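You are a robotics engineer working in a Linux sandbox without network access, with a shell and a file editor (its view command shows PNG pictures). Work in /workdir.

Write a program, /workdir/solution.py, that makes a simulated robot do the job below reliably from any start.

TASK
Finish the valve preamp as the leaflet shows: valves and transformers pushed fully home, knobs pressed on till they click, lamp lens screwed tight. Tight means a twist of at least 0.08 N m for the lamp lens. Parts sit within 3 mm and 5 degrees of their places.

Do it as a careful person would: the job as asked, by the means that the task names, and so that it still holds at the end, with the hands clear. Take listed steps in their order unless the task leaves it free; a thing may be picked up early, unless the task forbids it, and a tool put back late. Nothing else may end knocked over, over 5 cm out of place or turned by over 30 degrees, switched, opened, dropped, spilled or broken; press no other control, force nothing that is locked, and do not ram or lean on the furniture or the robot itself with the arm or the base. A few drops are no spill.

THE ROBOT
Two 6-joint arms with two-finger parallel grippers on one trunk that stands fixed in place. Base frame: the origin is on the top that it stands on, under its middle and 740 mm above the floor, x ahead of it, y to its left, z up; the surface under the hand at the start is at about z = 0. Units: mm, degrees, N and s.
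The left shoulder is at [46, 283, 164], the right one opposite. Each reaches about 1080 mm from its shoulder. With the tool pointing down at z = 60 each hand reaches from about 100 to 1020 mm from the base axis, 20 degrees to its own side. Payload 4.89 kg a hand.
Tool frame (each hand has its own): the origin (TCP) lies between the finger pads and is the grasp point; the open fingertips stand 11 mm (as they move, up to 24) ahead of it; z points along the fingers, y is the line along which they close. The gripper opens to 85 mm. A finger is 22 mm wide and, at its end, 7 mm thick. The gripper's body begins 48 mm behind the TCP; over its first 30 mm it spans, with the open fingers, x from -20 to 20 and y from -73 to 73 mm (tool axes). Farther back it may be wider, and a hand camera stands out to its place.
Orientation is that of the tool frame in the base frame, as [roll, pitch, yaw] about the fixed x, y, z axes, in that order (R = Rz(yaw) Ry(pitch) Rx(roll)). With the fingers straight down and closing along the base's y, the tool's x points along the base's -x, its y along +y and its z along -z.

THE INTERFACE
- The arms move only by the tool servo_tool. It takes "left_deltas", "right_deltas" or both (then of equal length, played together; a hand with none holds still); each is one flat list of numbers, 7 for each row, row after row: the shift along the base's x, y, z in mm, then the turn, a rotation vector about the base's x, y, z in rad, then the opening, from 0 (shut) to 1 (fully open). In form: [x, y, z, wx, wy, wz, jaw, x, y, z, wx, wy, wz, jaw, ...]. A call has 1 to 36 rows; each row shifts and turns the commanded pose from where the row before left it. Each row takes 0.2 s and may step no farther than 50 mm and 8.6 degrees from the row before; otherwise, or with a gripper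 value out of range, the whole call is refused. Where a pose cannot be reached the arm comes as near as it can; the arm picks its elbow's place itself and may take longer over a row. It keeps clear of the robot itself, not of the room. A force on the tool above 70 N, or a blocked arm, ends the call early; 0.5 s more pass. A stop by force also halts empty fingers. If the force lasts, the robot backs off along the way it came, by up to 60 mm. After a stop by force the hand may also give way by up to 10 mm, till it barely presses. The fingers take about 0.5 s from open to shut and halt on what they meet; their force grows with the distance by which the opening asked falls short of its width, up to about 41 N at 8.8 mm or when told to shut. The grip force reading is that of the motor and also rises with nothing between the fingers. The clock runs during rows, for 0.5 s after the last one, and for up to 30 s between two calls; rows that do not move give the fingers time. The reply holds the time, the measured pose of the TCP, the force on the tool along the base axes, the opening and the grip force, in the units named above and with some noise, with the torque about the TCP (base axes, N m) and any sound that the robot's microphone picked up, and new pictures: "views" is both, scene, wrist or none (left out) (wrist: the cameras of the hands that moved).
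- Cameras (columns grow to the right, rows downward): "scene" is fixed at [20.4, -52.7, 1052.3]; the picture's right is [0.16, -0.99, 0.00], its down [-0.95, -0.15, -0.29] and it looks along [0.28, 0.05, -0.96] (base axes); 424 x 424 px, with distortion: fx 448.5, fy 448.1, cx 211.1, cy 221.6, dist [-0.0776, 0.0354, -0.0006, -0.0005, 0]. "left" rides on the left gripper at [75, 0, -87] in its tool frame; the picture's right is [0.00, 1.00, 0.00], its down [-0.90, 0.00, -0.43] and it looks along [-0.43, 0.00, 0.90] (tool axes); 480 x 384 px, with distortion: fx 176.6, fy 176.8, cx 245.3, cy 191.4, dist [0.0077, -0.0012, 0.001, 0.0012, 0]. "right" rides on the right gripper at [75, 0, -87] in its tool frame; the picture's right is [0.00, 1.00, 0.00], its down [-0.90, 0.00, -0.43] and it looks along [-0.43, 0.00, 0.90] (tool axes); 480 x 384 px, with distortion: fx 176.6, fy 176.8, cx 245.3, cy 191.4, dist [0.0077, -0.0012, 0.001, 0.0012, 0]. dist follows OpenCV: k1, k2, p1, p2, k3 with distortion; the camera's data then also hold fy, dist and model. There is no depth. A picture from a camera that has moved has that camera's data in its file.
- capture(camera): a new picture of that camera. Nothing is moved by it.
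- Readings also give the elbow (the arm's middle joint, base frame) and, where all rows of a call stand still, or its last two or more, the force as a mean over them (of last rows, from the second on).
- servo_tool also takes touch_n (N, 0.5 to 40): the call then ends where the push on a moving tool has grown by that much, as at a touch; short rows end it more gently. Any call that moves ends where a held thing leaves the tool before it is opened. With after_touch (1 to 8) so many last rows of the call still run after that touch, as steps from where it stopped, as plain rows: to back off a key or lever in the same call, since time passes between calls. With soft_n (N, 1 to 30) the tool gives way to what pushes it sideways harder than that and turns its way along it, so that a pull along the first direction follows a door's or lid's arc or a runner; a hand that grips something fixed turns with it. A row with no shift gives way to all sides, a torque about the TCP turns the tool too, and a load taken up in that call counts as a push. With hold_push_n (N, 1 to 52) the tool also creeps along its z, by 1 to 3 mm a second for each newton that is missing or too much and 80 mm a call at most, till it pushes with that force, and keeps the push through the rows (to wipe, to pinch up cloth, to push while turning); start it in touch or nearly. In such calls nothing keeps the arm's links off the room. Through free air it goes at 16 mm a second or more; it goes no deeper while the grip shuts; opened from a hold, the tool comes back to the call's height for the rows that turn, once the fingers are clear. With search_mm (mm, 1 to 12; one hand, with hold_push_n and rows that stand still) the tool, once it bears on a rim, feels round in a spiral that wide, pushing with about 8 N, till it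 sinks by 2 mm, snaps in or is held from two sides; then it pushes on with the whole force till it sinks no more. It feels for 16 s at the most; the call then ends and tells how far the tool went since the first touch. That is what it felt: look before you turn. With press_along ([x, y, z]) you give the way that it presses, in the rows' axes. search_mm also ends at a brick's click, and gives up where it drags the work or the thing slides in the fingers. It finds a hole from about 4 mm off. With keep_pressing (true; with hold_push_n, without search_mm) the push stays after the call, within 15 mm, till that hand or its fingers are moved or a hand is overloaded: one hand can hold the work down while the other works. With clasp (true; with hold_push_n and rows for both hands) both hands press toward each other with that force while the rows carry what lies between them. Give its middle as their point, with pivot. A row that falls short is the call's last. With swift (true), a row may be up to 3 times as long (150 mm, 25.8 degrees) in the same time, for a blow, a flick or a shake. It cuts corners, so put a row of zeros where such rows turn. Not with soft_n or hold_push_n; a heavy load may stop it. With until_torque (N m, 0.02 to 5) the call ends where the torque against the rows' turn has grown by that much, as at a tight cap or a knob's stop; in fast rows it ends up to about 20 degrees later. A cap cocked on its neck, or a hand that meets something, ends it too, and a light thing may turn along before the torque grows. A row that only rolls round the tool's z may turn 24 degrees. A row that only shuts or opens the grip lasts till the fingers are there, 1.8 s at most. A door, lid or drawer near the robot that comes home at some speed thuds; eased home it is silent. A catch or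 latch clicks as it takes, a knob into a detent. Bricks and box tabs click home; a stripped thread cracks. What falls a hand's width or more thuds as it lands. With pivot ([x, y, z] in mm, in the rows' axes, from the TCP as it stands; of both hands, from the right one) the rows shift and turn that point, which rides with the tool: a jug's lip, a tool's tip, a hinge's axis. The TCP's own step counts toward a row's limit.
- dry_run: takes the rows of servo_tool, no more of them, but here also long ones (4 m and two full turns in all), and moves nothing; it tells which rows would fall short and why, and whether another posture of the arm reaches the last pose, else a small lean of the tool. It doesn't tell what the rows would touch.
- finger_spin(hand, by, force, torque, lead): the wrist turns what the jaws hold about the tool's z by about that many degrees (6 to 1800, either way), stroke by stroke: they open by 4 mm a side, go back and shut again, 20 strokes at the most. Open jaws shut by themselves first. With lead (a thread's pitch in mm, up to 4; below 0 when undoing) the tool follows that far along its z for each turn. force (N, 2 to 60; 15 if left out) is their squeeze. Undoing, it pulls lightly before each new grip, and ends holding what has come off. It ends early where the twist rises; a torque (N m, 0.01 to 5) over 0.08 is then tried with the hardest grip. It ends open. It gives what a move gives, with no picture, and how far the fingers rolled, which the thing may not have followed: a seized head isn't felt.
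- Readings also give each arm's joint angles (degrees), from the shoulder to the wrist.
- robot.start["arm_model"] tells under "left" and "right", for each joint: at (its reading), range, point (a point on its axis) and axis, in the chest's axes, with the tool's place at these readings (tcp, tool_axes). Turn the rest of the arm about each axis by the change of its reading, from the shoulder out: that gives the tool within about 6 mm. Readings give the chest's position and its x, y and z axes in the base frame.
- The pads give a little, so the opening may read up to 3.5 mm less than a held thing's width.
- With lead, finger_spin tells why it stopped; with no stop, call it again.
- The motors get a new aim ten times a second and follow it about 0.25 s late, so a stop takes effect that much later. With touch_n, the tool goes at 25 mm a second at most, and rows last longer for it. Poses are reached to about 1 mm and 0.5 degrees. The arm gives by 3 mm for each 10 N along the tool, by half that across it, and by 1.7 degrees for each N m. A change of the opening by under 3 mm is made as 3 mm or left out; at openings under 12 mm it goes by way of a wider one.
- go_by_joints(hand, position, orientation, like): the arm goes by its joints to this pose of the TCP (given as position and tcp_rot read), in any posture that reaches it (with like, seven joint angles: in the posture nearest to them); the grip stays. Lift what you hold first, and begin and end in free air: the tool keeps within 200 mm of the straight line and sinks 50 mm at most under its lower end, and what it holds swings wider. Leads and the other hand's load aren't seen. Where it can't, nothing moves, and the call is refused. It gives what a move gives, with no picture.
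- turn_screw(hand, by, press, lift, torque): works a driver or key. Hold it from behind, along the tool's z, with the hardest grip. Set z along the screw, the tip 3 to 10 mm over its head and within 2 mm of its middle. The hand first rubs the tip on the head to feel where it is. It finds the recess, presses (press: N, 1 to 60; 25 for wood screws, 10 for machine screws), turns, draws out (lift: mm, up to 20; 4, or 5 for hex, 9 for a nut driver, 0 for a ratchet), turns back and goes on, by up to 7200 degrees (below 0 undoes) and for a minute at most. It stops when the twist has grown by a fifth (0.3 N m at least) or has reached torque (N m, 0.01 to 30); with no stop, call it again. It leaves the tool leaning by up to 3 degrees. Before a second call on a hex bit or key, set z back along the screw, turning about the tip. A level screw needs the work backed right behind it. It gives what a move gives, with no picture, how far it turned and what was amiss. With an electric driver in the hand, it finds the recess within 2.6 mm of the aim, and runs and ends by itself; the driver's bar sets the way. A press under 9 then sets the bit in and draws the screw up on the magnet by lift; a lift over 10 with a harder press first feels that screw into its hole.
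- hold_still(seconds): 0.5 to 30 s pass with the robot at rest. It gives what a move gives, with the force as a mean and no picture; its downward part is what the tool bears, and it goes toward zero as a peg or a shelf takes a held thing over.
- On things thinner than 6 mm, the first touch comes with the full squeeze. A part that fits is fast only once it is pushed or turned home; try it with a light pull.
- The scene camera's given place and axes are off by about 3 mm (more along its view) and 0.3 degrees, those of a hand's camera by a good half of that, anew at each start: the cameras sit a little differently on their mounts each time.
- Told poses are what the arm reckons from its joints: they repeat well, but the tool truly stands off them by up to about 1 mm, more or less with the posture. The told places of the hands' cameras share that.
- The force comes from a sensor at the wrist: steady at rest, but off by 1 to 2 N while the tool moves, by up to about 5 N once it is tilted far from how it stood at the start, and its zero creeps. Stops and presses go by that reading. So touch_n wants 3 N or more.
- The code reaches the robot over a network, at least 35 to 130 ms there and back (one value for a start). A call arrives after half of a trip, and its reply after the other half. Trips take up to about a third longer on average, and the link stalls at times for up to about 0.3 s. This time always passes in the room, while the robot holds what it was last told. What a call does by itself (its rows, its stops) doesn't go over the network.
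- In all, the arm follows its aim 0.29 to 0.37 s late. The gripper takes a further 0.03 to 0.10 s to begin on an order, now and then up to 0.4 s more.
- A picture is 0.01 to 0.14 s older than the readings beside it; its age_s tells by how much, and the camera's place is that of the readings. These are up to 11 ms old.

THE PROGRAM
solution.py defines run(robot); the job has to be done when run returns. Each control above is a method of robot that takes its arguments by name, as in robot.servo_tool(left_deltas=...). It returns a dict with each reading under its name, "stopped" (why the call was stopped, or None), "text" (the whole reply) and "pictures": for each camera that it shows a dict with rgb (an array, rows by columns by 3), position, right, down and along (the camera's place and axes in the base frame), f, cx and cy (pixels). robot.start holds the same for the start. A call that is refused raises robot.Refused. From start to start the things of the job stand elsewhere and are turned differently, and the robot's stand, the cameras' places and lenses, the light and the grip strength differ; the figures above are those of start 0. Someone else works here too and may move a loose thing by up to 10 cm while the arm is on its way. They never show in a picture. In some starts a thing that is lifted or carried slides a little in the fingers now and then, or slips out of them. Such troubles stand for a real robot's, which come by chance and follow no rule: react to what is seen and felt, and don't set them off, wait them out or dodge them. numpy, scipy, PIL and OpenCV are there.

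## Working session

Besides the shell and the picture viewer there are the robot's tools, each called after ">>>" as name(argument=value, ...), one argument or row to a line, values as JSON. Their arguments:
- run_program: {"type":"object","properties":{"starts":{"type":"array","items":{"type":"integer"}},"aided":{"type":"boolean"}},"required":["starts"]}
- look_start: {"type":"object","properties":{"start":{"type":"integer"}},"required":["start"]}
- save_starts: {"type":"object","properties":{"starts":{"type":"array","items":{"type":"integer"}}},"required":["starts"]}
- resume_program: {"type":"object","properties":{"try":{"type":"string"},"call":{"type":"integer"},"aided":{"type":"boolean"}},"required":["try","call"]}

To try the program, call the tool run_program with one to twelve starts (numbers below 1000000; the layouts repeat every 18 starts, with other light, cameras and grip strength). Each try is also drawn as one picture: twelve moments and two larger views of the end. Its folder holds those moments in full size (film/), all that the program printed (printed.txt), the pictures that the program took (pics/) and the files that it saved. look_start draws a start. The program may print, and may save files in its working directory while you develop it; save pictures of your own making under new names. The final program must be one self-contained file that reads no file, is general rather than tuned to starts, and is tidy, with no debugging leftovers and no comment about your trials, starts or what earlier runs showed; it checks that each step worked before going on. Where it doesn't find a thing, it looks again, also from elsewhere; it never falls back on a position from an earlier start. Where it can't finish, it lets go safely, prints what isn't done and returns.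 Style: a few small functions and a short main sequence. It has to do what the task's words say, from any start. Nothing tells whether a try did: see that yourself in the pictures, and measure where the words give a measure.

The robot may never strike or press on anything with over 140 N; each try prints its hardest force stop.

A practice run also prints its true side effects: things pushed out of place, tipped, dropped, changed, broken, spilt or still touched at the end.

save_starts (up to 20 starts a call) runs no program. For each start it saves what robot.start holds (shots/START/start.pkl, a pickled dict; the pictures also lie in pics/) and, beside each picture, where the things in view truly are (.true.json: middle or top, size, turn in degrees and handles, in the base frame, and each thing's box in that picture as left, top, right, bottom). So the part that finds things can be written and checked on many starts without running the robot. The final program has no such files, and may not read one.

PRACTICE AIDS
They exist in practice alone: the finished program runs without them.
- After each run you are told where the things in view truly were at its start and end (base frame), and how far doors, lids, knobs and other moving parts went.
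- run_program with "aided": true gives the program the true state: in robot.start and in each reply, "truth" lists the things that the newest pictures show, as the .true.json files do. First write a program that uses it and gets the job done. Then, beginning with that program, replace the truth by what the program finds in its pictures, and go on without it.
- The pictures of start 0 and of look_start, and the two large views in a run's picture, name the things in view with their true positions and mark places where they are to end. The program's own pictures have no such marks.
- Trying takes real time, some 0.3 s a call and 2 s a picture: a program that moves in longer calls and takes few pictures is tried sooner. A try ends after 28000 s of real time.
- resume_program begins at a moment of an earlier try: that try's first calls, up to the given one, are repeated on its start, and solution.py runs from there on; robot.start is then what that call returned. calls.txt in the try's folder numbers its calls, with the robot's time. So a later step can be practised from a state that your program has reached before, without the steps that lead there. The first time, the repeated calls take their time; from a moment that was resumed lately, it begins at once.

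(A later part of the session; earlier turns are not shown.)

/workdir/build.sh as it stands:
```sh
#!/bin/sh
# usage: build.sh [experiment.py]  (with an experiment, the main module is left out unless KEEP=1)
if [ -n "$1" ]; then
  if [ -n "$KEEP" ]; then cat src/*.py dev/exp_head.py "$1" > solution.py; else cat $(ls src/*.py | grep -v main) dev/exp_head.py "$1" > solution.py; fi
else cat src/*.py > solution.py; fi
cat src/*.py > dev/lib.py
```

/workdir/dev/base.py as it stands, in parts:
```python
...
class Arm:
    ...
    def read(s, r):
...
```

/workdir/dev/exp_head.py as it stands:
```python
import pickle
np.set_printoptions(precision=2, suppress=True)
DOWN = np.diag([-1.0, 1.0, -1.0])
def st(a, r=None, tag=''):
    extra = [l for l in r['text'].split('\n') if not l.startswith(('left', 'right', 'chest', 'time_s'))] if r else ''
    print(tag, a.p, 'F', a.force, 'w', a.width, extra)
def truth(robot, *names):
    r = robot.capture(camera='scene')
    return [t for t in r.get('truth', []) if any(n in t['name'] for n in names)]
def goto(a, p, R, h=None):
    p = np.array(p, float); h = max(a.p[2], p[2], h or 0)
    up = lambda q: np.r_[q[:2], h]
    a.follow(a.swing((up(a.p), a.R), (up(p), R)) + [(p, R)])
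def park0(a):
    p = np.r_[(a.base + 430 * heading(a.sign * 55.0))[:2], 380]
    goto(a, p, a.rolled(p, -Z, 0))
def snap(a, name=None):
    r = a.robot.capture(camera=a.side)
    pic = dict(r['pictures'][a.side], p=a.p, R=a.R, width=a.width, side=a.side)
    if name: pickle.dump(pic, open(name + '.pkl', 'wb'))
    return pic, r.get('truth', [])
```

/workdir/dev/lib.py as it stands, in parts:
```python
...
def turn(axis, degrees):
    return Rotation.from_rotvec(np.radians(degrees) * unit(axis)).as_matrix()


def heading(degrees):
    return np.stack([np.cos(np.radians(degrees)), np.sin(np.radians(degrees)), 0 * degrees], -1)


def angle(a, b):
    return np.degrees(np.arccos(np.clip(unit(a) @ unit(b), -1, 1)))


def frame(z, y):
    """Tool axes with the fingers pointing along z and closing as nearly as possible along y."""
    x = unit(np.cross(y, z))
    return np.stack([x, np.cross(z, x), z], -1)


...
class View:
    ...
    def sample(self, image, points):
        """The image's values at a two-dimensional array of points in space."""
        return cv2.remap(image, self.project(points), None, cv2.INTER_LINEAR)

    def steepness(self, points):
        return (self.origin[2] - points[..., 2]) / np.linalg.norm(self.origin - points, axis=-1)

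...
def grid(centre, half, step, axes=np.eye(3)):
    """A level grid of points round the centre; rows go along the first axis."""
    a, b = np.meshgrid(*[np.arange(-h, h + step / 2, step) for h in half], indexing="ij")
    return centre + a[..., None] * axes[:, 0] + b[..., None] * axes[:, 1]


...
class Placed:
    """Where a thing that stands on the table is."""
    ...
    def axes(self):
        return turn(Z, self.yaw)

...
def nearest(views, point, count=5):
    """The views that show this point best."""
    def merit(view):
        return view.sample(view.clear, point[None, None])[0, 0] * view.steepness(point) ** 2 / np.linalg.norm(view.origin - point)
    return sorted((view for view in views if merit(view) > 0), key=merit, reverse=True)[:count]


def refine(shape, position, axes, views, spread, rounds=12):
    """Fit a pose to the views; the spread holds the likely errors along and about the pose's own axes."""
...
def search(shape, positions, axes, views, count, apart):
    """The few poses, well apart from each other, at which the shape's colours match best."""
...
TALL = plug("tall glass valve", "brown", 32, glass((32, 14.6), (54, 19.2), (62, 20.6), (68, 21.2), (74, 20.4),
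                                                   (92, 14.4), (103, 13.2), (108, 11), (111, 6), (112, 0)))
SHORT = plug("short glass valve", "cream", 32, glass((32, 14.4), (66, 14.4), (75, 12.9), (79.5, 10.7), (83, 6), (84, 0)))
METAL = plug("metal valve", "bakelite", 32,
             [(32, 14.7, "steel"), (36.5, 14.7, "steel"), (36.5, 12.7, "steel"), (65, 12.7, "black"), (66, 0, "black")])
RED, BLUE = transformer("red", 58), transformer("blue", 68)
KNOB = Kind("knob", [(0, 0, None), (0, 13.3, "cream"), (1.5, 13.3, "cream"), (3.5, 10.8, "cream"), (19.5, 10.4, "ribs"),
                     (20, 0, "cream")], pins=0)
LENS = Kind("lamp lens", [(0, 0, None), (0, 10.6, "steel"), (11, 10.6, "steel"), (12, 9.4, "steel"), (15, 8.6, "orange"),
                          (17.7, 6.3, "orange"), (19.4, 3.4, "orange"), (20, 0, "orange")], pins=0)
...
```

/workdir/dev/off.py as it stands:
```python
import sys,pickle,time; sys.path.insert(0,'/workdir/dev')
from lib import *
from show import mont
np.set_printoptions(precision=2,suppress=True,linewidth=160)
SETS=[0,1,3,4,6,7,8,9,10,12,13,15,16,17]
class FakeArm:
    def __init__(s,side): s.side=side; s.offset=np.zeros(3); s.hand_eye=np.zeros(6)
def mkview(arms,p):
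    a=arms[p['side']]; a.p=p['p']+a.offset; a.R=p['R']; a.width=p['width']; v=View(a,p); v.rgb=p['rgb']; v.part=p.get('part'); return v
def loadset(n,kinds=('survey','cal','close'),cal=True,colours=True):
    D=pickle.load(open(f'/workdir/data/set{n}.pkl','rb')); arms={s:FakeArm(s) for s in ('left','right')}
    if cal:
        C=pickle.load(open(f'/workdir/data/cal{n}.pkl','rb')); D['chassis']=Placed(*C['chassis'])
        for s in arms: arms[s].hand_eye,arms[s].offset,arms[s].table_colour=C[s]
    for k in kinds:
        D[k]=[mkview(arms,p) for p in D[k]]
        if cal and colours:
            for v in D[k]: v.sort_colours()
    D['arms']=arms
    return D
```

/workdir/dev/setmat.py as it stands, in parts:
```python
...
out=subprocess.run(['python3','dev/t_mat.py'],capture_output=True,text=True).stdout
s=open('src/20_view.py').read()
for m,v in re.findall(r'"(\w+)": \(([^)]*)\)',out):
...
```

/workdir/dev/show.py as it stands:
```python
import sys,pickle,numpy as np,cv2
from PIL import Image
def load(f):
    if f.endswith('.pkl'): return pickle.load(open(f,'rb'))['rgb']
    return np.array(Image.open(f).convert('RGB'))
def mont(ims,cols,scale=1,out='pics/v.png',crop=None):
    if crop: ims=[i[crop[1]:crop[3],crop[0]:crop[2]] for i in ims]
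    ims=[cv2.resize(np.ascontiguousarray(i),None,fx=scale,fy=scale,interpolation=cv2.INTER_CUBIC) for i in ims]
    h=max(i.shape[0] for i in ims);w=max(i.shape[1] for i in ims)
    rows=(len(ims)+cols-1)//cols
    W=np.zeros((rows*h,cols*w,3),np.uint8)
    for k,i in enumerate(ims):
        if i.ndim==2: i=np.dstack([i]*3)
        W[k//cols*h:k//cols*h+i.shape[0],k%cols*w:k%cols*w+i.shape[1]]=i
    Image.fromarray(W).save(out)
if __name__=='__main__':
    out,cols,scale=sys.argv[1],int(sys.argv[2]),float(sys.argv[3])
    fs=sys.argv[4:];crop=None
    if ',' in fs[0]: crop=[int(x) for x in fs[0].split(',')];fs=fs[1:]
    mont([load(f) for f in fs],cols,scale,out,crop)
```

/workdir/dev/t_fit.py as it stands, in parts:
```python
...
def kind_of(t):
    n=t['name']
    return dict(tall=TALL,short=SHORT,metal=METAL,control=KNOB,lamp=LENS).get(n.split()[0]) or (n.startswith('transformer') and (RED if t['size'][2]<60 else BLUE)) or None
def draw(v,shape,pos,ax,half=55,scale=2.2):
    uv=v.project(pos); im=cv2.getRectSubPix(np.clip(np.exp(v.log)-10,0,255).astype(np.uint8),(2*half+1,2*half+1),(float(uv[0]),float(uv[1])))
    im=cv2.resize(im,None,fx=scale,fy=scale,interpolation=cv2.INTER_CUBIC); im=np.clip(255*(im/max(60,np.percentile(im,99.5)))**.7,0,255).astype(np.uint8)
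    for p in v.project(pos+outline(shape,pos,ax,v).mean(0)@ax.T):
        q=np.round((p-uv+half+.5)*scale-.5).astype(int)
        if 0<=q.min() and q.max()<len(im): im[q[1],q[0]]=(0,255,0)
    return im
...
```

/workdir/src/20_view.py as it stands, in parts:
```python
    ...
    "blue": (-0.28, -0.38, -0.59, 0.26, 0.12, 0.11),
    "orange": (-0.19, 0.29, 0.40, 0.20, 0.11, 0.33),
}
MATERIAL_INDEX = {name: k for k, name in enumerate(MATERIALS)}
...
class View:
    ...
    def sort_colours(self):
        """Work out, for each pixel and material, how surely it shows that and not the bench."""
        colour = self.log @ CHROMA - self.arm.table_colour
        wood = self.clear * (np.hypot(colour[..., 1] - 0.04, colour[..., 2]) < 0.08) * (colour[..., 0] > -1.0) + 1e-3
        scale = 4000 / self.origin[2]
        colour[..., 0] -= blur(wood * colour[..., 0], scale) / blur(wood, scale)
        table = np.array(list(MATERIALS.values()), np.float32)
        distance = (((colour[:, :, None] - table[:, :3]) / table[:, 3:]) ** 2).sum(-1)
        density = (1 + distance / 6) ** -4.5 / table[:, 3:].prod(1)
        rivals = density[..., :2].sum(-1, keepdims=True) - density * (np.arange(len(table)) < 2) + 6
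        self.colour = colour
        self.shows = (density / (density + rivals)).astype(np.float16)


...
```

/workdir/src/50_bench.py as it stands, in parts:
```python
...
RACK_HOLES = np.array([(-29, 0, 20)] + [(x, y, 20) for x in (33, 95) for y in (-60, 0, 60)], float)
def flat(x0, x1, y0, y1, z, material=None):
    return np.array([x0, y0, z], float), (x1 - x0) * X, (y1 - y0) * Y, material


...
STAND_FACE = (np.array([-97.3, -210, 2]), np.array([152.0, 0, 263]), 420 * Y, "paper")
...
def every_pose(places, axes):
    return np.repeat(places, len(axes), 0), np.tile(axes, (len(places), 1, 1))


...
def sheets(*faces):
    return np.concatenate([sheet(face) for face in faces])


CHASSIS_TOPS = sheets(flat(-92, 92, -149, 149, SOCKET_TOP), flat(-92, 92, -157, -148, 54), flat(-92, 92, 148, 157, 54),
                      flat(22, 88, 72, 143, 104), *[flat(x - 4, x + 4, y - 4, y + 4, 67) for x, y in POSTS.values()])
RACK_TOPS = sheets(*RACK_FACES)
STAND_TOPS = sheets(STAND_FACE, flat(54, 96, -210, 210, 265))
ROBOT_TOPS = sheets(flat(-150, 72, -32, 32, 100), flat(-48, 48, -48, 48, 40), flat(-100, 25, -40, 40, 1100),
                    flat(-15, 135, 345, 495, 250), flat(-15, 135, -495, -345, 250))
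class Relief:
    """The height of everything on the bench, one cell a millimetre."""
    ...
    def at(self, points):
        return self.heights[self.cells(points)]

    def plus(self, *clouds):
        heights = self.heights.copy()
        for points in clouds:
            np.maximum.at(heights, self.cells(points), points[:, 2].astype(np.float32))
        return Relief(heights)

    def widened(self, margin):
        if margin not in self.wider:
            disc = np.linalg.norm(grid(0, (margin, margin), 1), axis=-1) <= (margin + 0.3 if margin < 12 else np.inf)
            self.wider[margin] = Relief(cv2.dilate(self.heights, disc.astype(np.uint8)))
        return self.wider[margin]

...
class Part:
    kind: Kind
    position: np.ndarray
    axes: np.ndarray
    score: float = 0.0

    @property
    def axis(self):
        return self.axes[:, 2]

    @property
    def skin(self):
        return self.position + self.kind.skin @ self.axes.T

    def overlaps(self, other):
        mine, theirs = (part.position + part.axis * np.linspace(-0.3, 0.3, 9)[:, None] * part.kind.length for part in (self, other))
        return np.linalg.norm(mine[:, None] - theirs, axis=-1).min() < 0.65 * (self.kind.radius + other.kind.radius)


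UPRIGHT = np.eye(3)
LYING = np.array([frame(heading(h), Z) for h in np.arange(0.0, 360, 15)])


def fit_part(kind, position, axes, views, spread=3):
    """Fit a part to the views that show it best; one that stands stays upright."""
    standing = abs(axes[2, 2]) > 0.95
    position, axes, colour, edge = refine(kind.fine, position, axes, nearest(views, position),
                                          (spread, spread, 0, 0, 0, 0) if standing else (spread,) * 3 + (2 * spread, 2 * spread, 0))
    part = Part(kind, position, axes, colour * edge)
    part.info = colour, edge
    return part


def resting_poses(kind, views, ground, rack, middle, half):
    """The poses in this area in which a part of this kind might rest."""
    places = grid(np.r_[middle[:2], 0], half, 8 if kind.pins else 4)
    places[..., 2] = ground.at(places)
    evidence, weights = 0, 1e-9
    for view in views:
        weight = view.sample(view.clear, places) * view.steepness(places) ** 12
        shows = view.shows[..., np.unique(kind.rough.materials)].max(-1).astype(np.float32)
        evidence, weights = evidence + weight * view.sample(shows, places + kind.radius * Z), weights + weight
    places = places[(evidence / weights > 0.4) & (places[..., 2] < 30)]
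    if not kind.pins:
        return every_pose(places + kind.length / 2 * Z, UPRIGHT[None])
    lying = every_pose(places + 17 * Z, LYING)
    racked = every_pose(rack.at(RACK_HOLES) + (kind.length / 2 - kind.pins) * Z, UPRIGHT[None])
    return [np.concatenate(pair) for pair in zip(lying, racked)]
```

```bash
cd /workdir && python3 - <<'EOF'
s=open('src/50_bench.py').read()
s=s[:s.index("UPRIGHT = np.eye(3)")]
s=s.replace("STAND_TOPS = sheets(STAND_FACE, flat(54, 96, -210, 210, 265))","STAND_TOPS = sheets(STAND_FACE, flat(54, 120, -210, 210, 265))")
s=s[:s.index("\n    def overlaps")]+'''

UPRIGHT = np.eye(3)
LYING = np.array([frame(heading(h), Z) for h in np.arange(0.0, 360, 15)])


def fit_part(kind, position, axes, views, spread):
    """Fit a part to the views that show it best, both ways round if it lies; one that stands stays upright."""
    if abs(axes[2, 2]) > 0.95:
        starts, spread = [axes], (spread, spread, 0, 0, 0, 0)
    else:
        starts, spread = [axes] + [axes @ turn(Y, 180)] * (kind is METAL), (spread,) * 3 + (2 * spread, 2 * spread, 0)
    fits = [Part(kind, *refine(kind.fine, position, start, nearest(views, position), spread)) for start in starts]
    return max(fits, key=lambda part: part.score)


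def racked_parts(views, rack):
    """The plugs that stand in the rack's holes."""
    found = []
    for hole in rack.at(RACK_HOLES):
        fits = [Part(kind, *refine(kind.fine, hole + (kind.length / 2 - kind.pins) * Z, UPRIGHT, nearest(views, hole + 30 * Z, 6),
                                   (0,) * 6, rounds=1)) for kind in (TALL, SHORT, METAL, RED, BLUE)]
        best = max(fits, key=lambda part: part.colour * part.edge)
        if best.edge > 0.33 and best.colour > 0.2:
            found.append(best)
    return found


def loose_parts(kind, views, ground, vacant, middle, half, count):
    """The likeliest parts of this kind that rest on the ground in this area, best first."""
    places = grid(np.r_[middle[:2], 0], half, 8 if kind.pins else 4)
    places[..., 2] = ground.at(places)
    evidence, weights = 0, 1e-9
    for view in views:
        weight = view.sample(view.clear, places) * view.steepness(places) ** 12
        shows = view.shows[..., np.unique(kind.rough.materials)].max(-1).astype(np.float32)
        evidence, weights = evidence + weight * view.sample(shows, places + kind.radius * Z), weights + weight
    places = places[(evidence / weights > 0.4) & vacant(places)]
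    poses = every_pose(places + 17 * Z, LYING) if kind.pins else every_pose(places + kind.length / 2 * Z, UPRIGHT[None])
    fits = [fit_part(kind, position, axes, views, 4) for position, axes in search(kind.rough, *poses, views, count, 25)]
    return sorted(fits, key=lambda part: -part.score)
'''
s=s.replace('''    score: float = 0.0

''','''    colour: float = 0.0
    edge: float = 0.0

    @property
    def score(self):
        return self.edge * self.colour ** 0.4

''')
open('src/50_bench.py','w').write(s)
EOF
./build.sh; cat > dev/t_det.py <<'EOF'
from off import *
from t_fit import kind_of
NEED={BLUE:1,RED:1,TALL:1,SHORT:2,METAL:2,LENS:1,KNOB:3}
def furniture(D):
    T=D['truth']; P=lambda x:Placed(np.r_[x['centre'][:2],0.],x['yaw']+90.)
    rack=P([x for x in T if 'rack' in x['name']][0]); st=[P(x) for x in T if 'leaf' in x['name']][:2]
    return rack,st,Relief().plus(D['chassis'].at(CHASSIS_TOPS),rack.at(RACK_TOPS),ROBOT_TOPS,*[s.at(STAND_TOPS) for s in st])
if __name__=='__main__':
  res={}
  for n in [int(a) for a in sys.argv[2:]]:
    D=loadset(n,('survey',)); V=D['survey']; rack,st,ground=furniture(D)
    t=time.time(); parts=racked_parts(V,rack); print(n,'racked',[p.kind.name[:5] for p in parts],'%.1f'%(time.time()-t))
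    block=Relief().plus(D['chassis'].at(CHASSIS_TOPS),ROBOT_TOPS,*[s.at(STAND_TOPS)+50*Z for s in st],*[p.skin for p in parts])
    for k,c in NEED.items():
        c-=sum(p.kind is k for p in parts)
        if c<=0: continue
        t=time.time(); F=loose_parts(k,V,ground,lambda q:block.widened(6).at(q)==0,(370,-20),(350,400),2*c+3)
        T=[x for x in D['truth'] if kind_of(x) is k]; s=''; 
        for f in F:
            e=min(np.linalg.norm(f.position-x['centre']) for x in T)
            if block.widened(3).at(f.position)>0: continue
            if c>0: parts.append(f); block=block.plus(f.skin); s+=' [%s%.2f e%.0f]'%('' if e<6 else 'BAD ',f.score,e); c-=1
            else: s+=' %.2f'%f.score
        print(n,k.name[:5],'%.1f'%(time.time()-t),s,'MISSING' if c else '',flush=True)
    res[n]=[(p.kind.name,p.position,p.axes) for p in parts]
  pickle.dump(res,open(f'data/det{sys.argv[1]}.pkl','wb'))
EOF
(OMP_NUM_THREADS=1 python3 dev/t_det.py a 0 1 3 4 6 7 8 > /tmp/a.txt 2>&1 & OMP_NUM_THREADS=1 python3 dev/t_det.py b 9 10 12 13 15 16 17 > /tmp/b.txt 2>&1; wait); sort -k2,2 -s /tmp/a.txt /tmp/b.txt
```

```text
0 blue  2.9  [0.63 e1] 
1 blue  3.1  [0.60 e1] 
4 blue  3.0  [0.61 e1] 
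6 blue  2.9  [0.56 e2] 
9 blue  2.9  [0.60 e1] 
10 blue  2.8  [0.53 e1] 
12 blue  2.8  [0.57 e1] 
13 blue  2.8  [0.59 e1] 
15 blue  3.1  [0.56 e1] 
16 blue  2.9  [0.64 e1] 
17 blue  3.1  [0.57 e1] 
0 knob 2.8  [0.39 e1] [0.37 e1] [0.34 e1] 0.26 0.22 0.21 0.18 0.17 0.15 
1 knob 3.0  [0.46 e1] [0.43 e1] [0.36 e1] 0.24 0.23 0.17 0.17 0.17 0.17 
3 knob 3.0  [BAD 0.36 e210] [0.33 e1] [0.32 e0] 0.32 0.24 0.21 0.19 0.17 0.13 
4 knob 3.0  [0.37 e0] [0.35 e3] [0.33 e1] 0.26 0.23 0.21 0.19 0.17 0.17 
6 knob 2.9  [BAD 0.37 e118] [0.37 e1] [0.34 e1] 0.34 0.32 0.28 0.26 0.17 
9 knob 3.0  [0.45 e0] [0.38 e1] [0.33 e1] 0.27 0.25 0.19 0.19 0.18 0.18 
10 knob 2.9  [0.37 e0] [0.35 e0] [0.34 e2] 0.25 0.21 0.19 0.16 0.15 
12 knob 3.0  [0.43 e1] [0.39 e2] [0.38 e2] 0.26 0.23 0.17 0.17 0.16 0.12 
13 knob 3.1  [0.39 e1] [0.37 e1] [0.35 e0] 0.25 0.23 0.20 0.18 0.17 
15 knob 3.0  [0.38 e1] [0.37 e0] [0.36 e1] 0.22 0.21 0.18 0.18 0.18 0.18 
16 knob 3.0  [0.43 e1] [0.40 e1] [0.32 e1] 0.23 0.23 0.20 0.19 0.18 0.18 
17 knob 3.2  [0.41 e1] [0.41 e1] [0.36 e1] 0.25 0.24 0.21 0.18 0.16 0.15 
0 lamp  1.2  [0.45 e1] 0.35 0.35 0.35 0.34 
1 lamp  1.2  [0.52 e3] 0.36 0.32 0.22 0.17 
3 lamp  1.2  [0.43 e0] 0.36 0.31 0.31 0.29 
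4 lamp  1.3  [0.48 e1] 0.35 0.35 0.35 0.34 
6 lamp  1.3  [0.41 e1] 0.36 0.31 0.31 0.29 
9 lamp  1.2  [0.49 e1] 0.34 0.33 0.25 0.20 
10 lamp  1.2  [0.44 e0] 0.37 0.32 0.32 0.30 
12 lamp  1.2  [0.44 e2] 0.36 0.32 0.24 0.21 
13 lamp  1.3  [0.49 e0] 0.35 0.33 0.33 0.32 
15 lamp  1.2  [0.42 e1] 0.36 0.31 0.29 0.29 
16 lamp  1.2  [0.45 e1] 0.36 0.34 0.33 0.16 
17 lamp  1.3  [0.43 e1] 0.36 0.22 0.20 0.18 
0 metal 5.2  [0.53 e1] [0.49 e2] 0.44 
1 metal 5.2  [0.56 e0] [0.51 e3] 0.40 0.40 
3 metal 5.3  [0.53 e2] [BAD 0.46 e311] 0.46 
4 metal 5.7  [0.54 e1] [0.47 e2] 0.45 0.45 0.44 0.42 
6 metal 5.4  [0.53 e3] [0.49 e4] 0.18 0.17 0.17 
9 metal 5.4  [0.53 e1] [0.51 e1] 
10 metal 5.1  [0.51 e2] [0.48 e2] 0.43 
12 metal 5.3  [0.51 e3] [0.50 e2] 0.37 0.36 
13 metal 5.4  [0.52 e2] [0.52 e2] 0.42 0.41 
15 metal 5.4  [BAD 0.44 e159] [0.44 e3] 0.44 
16 metal 5.3  [0.54 e0] [0.49 e1] 0.43 0.42 0.42 
17 metal 6.0  [0.52 e3] [0.50 e2] 0.45 0.44 0.44 
0 racked ['tall '] 1.6
1 racked ['tall '] 1.6
3 racked ['blue '] 1.6
4 racked [] 1.6
6 racked ['short', 'tall '] 1.6
9 racked ['tall '] 1.5
10 racked [] 1.6
12 racked ['short'] 1.6
13 racked ['short', 'tall '] 1.6
15 racked [] 1.6
16 racked [] 1.6
17 racked ['tall '] 1.7
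0 red t 2.6  [0.56 e1] 0.40 
1 red t 2.7  [0.56 e1] 0.30 
3 red t 2.7  [0.54 e1] 
4 red t 2.7  [0.55 e1] 0.28 0.26 
6 red t 2.6  [0.55 e1] 0.31 0.28 0.27 
9 red t 2.7  [0.58 e0] 0.28 0.27 
10 red t 2.5  [0.57 e1] 0.30 0.22 0.19 0.17 
12 red t 2.5  [0.52 e1] 0.30 0.25 0.21 
13 red t 2.6  [0.55 e1] 0.31 0.29 
15 red t 2.7  [0.58 e1] 0.34 0.22 
16 red t 2.7  [0.59 e2] 0.35 0.23 
17 red t 2.9  [0.58 e1] 0.30 0.29 0.28 
0 short 3.5  [0.50 e1] [0.49 e2] 0.18 0.17 0.16 0.16 
1 short 3.6  [0.51 e3] [0.50 e3] 0.22 0.22 0.15 0.14 
3 short 3.4  [0.45 e1] [0.42 e2] 0.16 0.16 0.15 0.14 
4 short 3.6  [0.47 e1] [0.47 e0] 0.31 0.18 0.16 
6 short 2.9  [BAD 0.21 e370] 0.19 0.19 
9 short 3.9  [0.47 e1] [0.46 e1] 0.35 0.28 0.17 0.14 
10 short 3.2  [0.45 e1] [0.44 e2] 0.18 0.17 0.16 0.15 0.14 
12 short 2.9  [0.47 e3] 0.32 0.20 0.16 
13 short 2.8  [0.46 e1] 0.41 0.40 0.18 
15 short 3.7  [0.45 e1] [0.44 e3] 0.26 0.21 0.14 
16 short 3.5  [0.51 e1] [0.49 e1] 0.39 0.17 0.17 0.16 0.16 
17 short 3.9  [0.46 e3] [0.44 e1] 0.42 0.29 0.22 0.16 0.16 
3 tall  3.9  [0.43 e0] 0.32 0.32 0.27 0.25 
4 tall  3.9  [0.48 e0] 0.28 
10 tall  3.6  [0.42 e1] 0.26 0.14 0.13 
12 tall  3.8  [0.43 e1] 0.32 0.29 0.28 0.27 
15 tall  4.0  [0.43 e2] 0.28 0.22 0.21 0.16 
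16 tall  4.0  [0.43 e0] 0.32 0.31 0.29 0.26 
```

```bash
cd /workdir && tail -3 /tmp/a.txt; cat > dev/t.py <<'EOF'
from t_det import *
from t_fit import draw
ims=[]
for n,k in ((3,METAL),(15,METAL),(6,SHORT),(13,SHORT),(17,SHORT),(3,KNOB),(0,LENS)):
    D=loadset(n,('survey',)); V=D['survey']; rack,st,ground=furniture(D)
    block=Relief().plus(D['chassis'].at(CHASSIS_TOPS),ROBOT_TOPS,*[s.at(STAND_TOPS)+50*Z for s in st])
    F=loose_parts(k,V,ground,lambda q:block.widened(6).at(q)==0,(370,-20),(350,400),8)
    for f in F[:8]:
        im=draw(nearest(V,f.position)[0],k.fine,f.position,f.axes,30,3); cv2.putText(im,'%d %.2f %.2f z%d t%d'%(n,f.colour,f.edge,f.position[2],angle(f.axis,Z)),(2,12),0,.45,(255,255,0)); ims.append(im)
    if n==6:
        print([x for x in D['truth'] if kind_of(x) is SHORT])
mont(ims,8,1)
EOF
python3 dev/t.py
```

```text
6 metal 5.4  [0.53 e3] [0.49 e4] 0.18 0.17 0.17 
6 lamp  1.3  [0.41 e1] 0.36 0.31 0.31 0.29 
6 knob 2.9  [BAD 0.37 e118] [0.37 e1] [0.34 e1] 0.34 0.32 0.28 0.26 0.17 
[{'name': 'short glass valve', 'centre': [343.0, -26.0, 16.0], 'size': [32.0, 32.0, 84.0], 'yaw': 83.0, 'tilt': 92, 'foot_top_z': [-4.0, 35.0]}, {'name': 'short glass valve', 'centre': [353.0, -85.0, 48.0], 'size': [32.0, 32.0, 84.0], 'yaw': -90.0, 'tilt': 0, 'foot_top_z': [6.0, 90.0]}]
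```

View /workdir/pics/v.png

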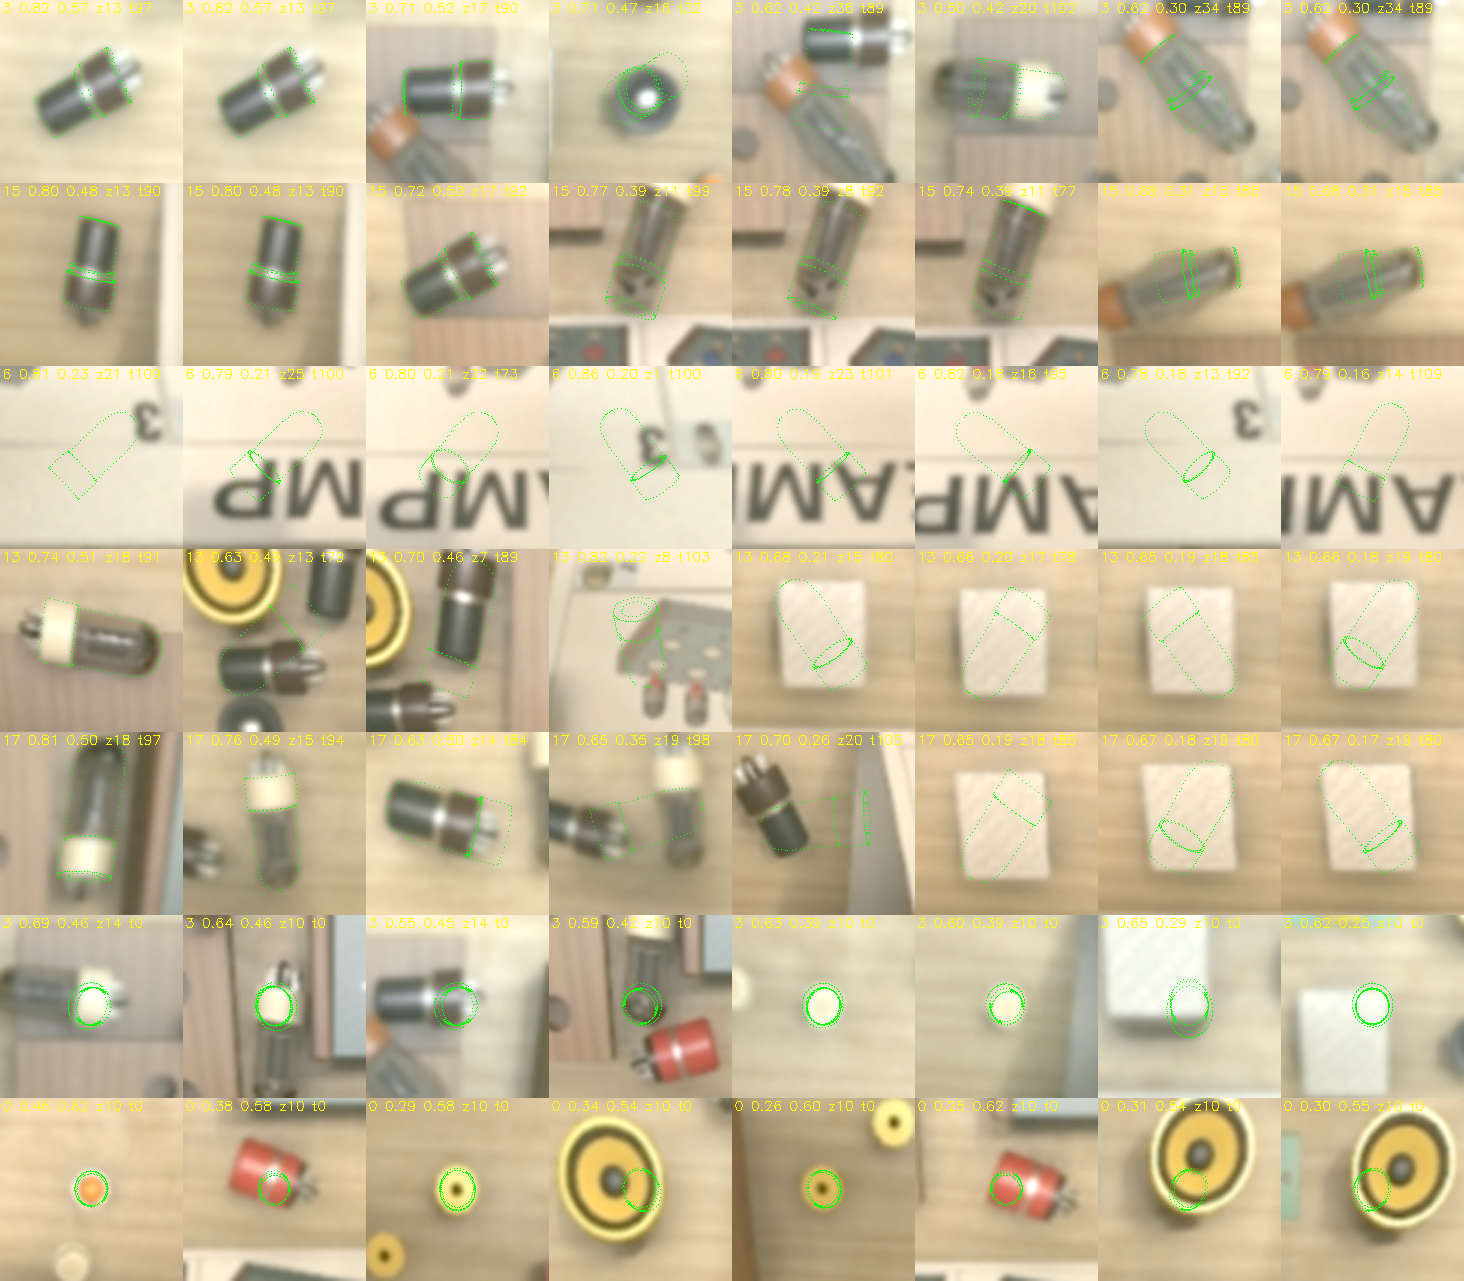

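```bash
cd /workdir && python3 - <<'EOF'
s=open('src/20_view.py').read()
s=s.replace("""        rivals = density[..., :2].sum(-1, keepdims=True) - density * (np.arange(len(table)) < 2) + 6
""","""        weights = np.where(np.arange(len(table)) < 2, 1, 0.1).astype(np.float32)      # table and rack are the commonest
        rivals = (density @ weights)[..., None] - density * weights + 6
""")
open('src/20_view.py','w').write(s)
s=open('src/50_bench.py').read()
s=s.replace("flat(54, 120, -210, 210, 265)","flat(54, 260, -210, 210, 265)")
s=s.replace("    return sorted(fits, key=lambda part: -part.score)\n","    return sorted((part for part in fits if not 0.4 < part.axis[2] ** 2 ** 0.5 < 0.95), key=lambda part: -part.score)\n".replace("part.axis[2] ** 2 ** 0.5","abs(part.axis[2])"))
open('src/50_bench.py','w').write(s)
EOF
./build.sh; cat > dev/det.sh <<'EOF'
export OMP_NUM_THREADS=1
(for n in 0 1 3 4 6 7 8; do python3 dev/t_det.py $n $n; done > /tmp/a.txt 2>&1 & for n in 9 10 12 13 15 16 17; do python3 dev/t_det.py $n $n; done > /tmp/b.txt 2>&1; wait); sort -k2,2 -s /tmp/a.txt /tmp/b.txt | cut -c1-90
EOF
/usr/bin/time -v python3 dev/t_det.py 7 7 2>&1 | egrep "^7|Maximum res|Error"; sh dev/det.sh | egrep -v "blue|red t|racked"
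```

```text
0 knob 3.1  [0.37 e1] [0.35 e1] [0.32 e1] 0.22 0.20 0.16 0.15 0.13 
1 knob 3.3  [0.43 e1] [0.41 e1] [0.35 e1] 0.24 0.17 0.15 0.15 0.14 
3 knob 3.3  [0.32 e1] [0.31 e0] [0.31 e1] 0.29 0.20 0.15 0.14 0.11 
4 knob 3.2  [0.35 e1] [0.33 e3] [0.32 e1] 0.22 0.21 0.16 0.15 0.10 
6 knob 3.0  [0.34 e1] [0.32 e1] [0.30 e1] 0.21 0.21 0.14 0.13 0.09 0.07 
7 knob 3.1  [0.45 e1] [0.39 e1] [0.35 e1] 0.20 0.16 0.15 0.14 
8 knob 3.0  [0.43 e1] [0.36 e1] [0.35 e0] 0.22 0.20 0.20 0.15 0.12 0.11 
9 knob 3.4  [0.42 e0] [0.37 e0] [0.32 e1] 0.19 0.17 0.17 0.16 0.15 
10 knob 3.4  [0.35 e0] [0.34 e0] [0.33 e2] 0.20 0.20 0.14 0.14 0.13 
12 knob 3.3  [0.40 e1] [0.38 e1] [0.35 e2] 0.15 0.15 0.14 0.14 0.14 
13 knob 3.2  [0.38 e1] [0.35 e0] [0.35 e0] 0.28 0.20 0.15 0.13 0.13 0.13 
15 knob 3.2  [0.36 e1] [0.35 e0] [0.35 e1] 0.17 0.16 0.16 0.16 0.16 
16 knob 3.0  [0.40 e1] [0.38 e1] [0.31 e1] 0.22 0.20 0.16 0.16 0.16 0.16 
17 knob 2.9  [0.40 e1] [0.39 e1] [0.34 e1] 0.22 0.18 0.14 0.14 
0 lamp  1.3  [0.43 e0] 0.34 0.33 0.33 0.32 
1 lamp  1.3  [0.48 e3] 0.34 0.34 0.31 0.30 
3 lamp  1.4  [0.41 e0] 0.35 0.35 0.29 0.29 
4 lamp  1.3  [0.45 e1] 0.35 0.33 0.31 0.31 
6 lamp  1.2  [0.39 e1] 0.35 0.29 0.29 0.28 
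7 lamp  1.3  [0.46 e0] 0.35 0.33 0.32 0.32 
8 lamp  1.3  [0.44 e1] 0.35 0.32 0.31 0.30 
9 lamp  1.3  [0.46 e1] 0.34 0.34 0.32 0.32 
10 lamp  1.4  [0.41 e0] 0.36 0.30 0.30 0.28 
12 lamp  1.3  [0.42 e2] 0.34 0.33 0.30 0.29 
13 lamp  1.3  [0.46 e0] 0.34 0.34 0.31 0.30 
15 lamp  1.3  [0.39 e1] 0.34 0.34 0.29 0.27 
16 lamp  1.2  [0.43 e1] 0.34 0.32 0.31 0.30 
17 lamp  1.2  [0.40 e1] 0.35 0.35 0.34 0.33 
0 metal 5.6  [0.46 e1] [0.42 e3] 
1 metal 5.9  [0.50 e0] [0.45 e2] 0.34 0.34 0.32 0.23 
3 metal 5.8  [0.47 e2] [0.38 e3] 
4 metal 5.4  [0.48 e1] [0.40 e3] 
6 metal 5.6  [0.47 e3] [0.44 e6] 0.36 0.36 0.35 
8 metal 5.6  [0.50 e2] [0.43 e1] 
9 metal 5.6  [0.47 e1] [0.45 e1] 0.36 
10 metal 5.4  [0.45 e1] [0.41 e1] 
12 metal 6.0  [0.45 e3] [0.44 e2] 0.32 0.31 
13 metal 5.2  [0.46 e2] [0.45 e2] 0.36 
15 metal 5.4  [0.39 e2] [0.39 e2] 0.30 0.29 
16 metal 5.3  [0.48 e0] [0.42 e1] 0.37 0.35 0.35 
17 metal 4.8  [0.46 e2] [0.45 e2] 0.36 
0 short 3.7  [0.46 e1] [0.46 e2] 0.31 0.31 0.25 0.14 
1 short 3.9  [0.47 e3] [0.46 e3] 0.17 
3 short 3.5  [0.42 e1] [0.38 e2] 0.30 0.18 
4 short 3.3  [0.44 e0] [0.43 e0] 0.28 0.24 
6 short 2.8  [0.39 e3] 0.27 0.20 
7 short 3.3  [0.45 e1] [0.44 e2] 0.15 
8 short 3.2  [0.42 e1] [0.40 e2] 0.29 0.15 
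9 short 4.2  [0.44 e1] [0.43 e1] 0.28 0.24 0.23 
10 short 3.5  [0.42 e2] [0.41 e2] 0.27 0.18 0.15 
12 short 3.1  [0.44 e3] 0.27 0.17 
13 short 2.6  [0.42 e0] 0.36 0.33 
15 short 3.6  [0.41 e1] [0.40 e3] 0.18 0.17 
16 short 3.6  [0.47 e1] [0.45 e1] 
17 short 3.3  [0.41 e3] [0.41 e1] 0.37 0.26 0.26 
3 tall  3.7  [0.39 e0] 0.28 0.23 0.22 
4 tall  3.6  [0.45 e1] 
8 tall  3.4  [0.42 e1] 0.27 0.23 0.21 0.17 
10 tall  3.5  [0.39 e1] 
12 tall  3.8  [0.40 e1] 0.28 0.25 0.24 0.24 
15 tall  3.8  [0.41 e1] 0.25 0.24 0.21 
16 tall  3.9  [0.41 e0] 0.31 0.25 0.23 
```

```bash
cd /workdir && cat > dev/t.py <<'EOF'
from t_det import *
Yl=[];Or=[]
for n in (0,1,6,8,10,13,17):
    D=loadset(n,('survey',)); V=D['survey']
    for x in D['truth']:
        c=np.array(x['centre'])
        if 'nut' in x['name']: P=(c+7*Z+8*heading(np.arange(0,360,30.)))[None]; L=Yl
        elif 'woofer' in x['name']: P=(c+17*Z+14*heading(np.arange(0,360,30.)))[None]; L=Yl
        elif 'lens' in x['name']: P=(c+7*Z+4*heading(np.arange(0,360,30.)))[None]; L=Or
        else: continue
        S=np.concatenate([v.sample(v.colour,P)[0] for v in nearest(V,c,3)]); L.append(S); print(n,x['name'],S.mean(0),S.std(0))
for L in (Yl,Or): S=np.concatenate(L); print(S.mean(0),S.std(0))
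EOF
python3 dev/t.py
```

```text
0 lamp lens [-0.23  0.32  0.47] [0.04 0.02 0.07]
0 woofer [0.   0.09 0.56] [0.09 0.   0.03]
0 thumb nut [0.13 0.06 0.42] [0.12 0.04 0.13]
0 thumb nut [0.16 0.03 0.42] [0.15 0.08 0.09]
1 lamp lens [-0.13  0.34  0.59] [0.12 0.03 0.14]
1 woofer [0.05 0.09 0.55] [0.11 0.   0.03]
1 thumb nut [ 0.29 -0.03  0.29] [0.15 0.09 0.15]
1 thumb nut [ 0.22 -0.03  0.24] [0.23 0.09 0.2 ]
6 lamp lens [-0.06  0.3   0.34] [0.06 0.03 0.07]
6 woofer [-0.05  0.1   0.56] [0.1  0.01 0.02]
6 thumb nut [0.13 0.02 0.39] [0.15 0.1  0.11]
6 thumb nut [0.1  0.05 0.41] [0.14 0.06 0.07]
8 lamp lens [-0.16  0.29  0.49] [0.1  0.06 0.12]
8 woofer [0.01 0.09 0.56] [0.09 0.   0.03]
8 thumb nut [0.13 0.05 0.4 ] [0.12 0.06 0.14]
8 thumb nut [0.15 0.01 0.41] [0.13 0.1  0.08]
10 lamp lens [-0.18  0.3   0.42] [0.05 0.03 0.06]
10 woofer [0.   0.09 0.55] [0.08 0.   0.03]
10 thumb nut [0.13 0.06 0.4 ] [0.11 0.04 0.14]
10 thumb nut [0.16 0.03 0.42] [0.14 0.05 0.07]
13 lamp lens [-0.1   0.33  0.54] [0.07 0.02 0.05]
13 woofer [0.13 0.09 0.56] [0.16 0.   0.03]
13 thumb nut [0.14 0.06 0.44] [0.14 0.05 0.09]
13 thumb nut [0.18 0.03 0.41] [0.13 0.07 0.08]
17 lamp lens [-0.17  0.3   0.38] [0.06 0.03 0.09]
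17 woofer [0.01 0.09 0.56] [0.09 0.   0.03]
17 thumb nut [0.24 0.01 0.39] [0.14 0.1  0.11]
17 thumb nut [ 0.25 -0.08  0.17] [0.2  0.12 0.25]
[0.12 0.04 0.43] [0.16 0.08 0.15]
[-0.15  0.31  0.46] [0.09 0.04 0.12]
```

```bash
cd /workdir && python3 - <<'EOF'
s=open('src/20_view.py').read()
s=s.replace('''    "orange": (-0.19, 0.29, 0.40, 0.20, 0.11, 0.33),
''','''    "orange": (-0.17, 0.30, 0.42, 0.18, 0.06, 0.22),
    "yellow": (0.08, 0.07, 0.42, 0.20, 0.05, 0.15),
''')
open('src/20_view.py','w').write(s)
EOF
cat >> src/50_bench.py <<'EOF'


def other_things(views, known):
    """Points on top of whatever else hides the table, carved out of the space that the known things leave."""
    floor = grid(np.array([380.0, 0, 0]), (380, 520), 2)
    seen_through = [view.clear * view.shows[..., MATERIAL_INDEX["table"]] for view in views]
    heights, rising = np.zeros(floor.shape[:2], np.float32), True
    for level in range(12, 116, 8):
        free, looks = 0, 0
        for view, table in zip(views, seen_through):
            weight = view.steepness(floor) ** 4
            free = free + weight * view.sample(table, floor + level * Z)
            looks = looks + weight * view.sample(view.clear, floor + level * Z)
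        filled = (free < 0.15 * looks) & (looks > 0.3)
        rising = filled & (rising | (level <= 36))
        heights[rising] = level + 4
    heights[known.widened(4).at(floor) > 0] = 0
    solid = cv2.morphologyEx((heights > 0).astype(np.uint8), cv2.MORPH_OPEN, cv2.getStructuringElement(cv2.MORPH_ELLIPSE, (8, 8)))
    tops = (floor + heights[..., None] * Z)[solid > 0]
    return np.concatenate([tops + corner for corner in (0 * Z, X, Y, X + Y)])
EOF
./build.sh; cat > dev/t_hull.py <<'EOF'
from t_det import *
KN={k.name:k for k in NEED}
def parts_of(n): return [Part(KN[k],p,a) for k,p,a in pickle.load(open(f'data/det{n}.pkl','rb'))[n]]
if __name__=='__main__':
  ims=[]
  for n in [int(a) for a in sys.argv[1:]]:
    D=loadset(n,('survey',)); V=D['survey']; rack,st,ground=furniture(D)
    known=ground.plus(*[p.skin for p in parts_of(n)]); t=time.time()
    o=other_things(V,known); print(n,time.time()-t,len(o))
    H=Relief().plus(o).heights
    im=np.dstack([np.clip(H*3+60*(H>0),0,255),np.clip(known.heights*2+60*(known.heights>0),0,255),0*H]).astype(np.uint8)
    for x in D['truth']:
        if x['name'] in ('tweeter','woofer','port tube','thumb nut'):
            c=np.array(x['centre'][:2])-Relief.CORNER; cv2.circle(im,(int(c[1]),int(c[0])),int(x['size'][0]/2),(255,255,255))
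    ims.append(im[250:1000,380:1400][::-1,::-1])
  mont(ims,2,0.9)
EOF
python3 dev/t_hull.py 1 13 16 6
```

```text
1 3.6999166011810303 60972
13 3.7989745140075684 52216
16 3.9244704246520996 49884
6 3.771127700805664 65712
```

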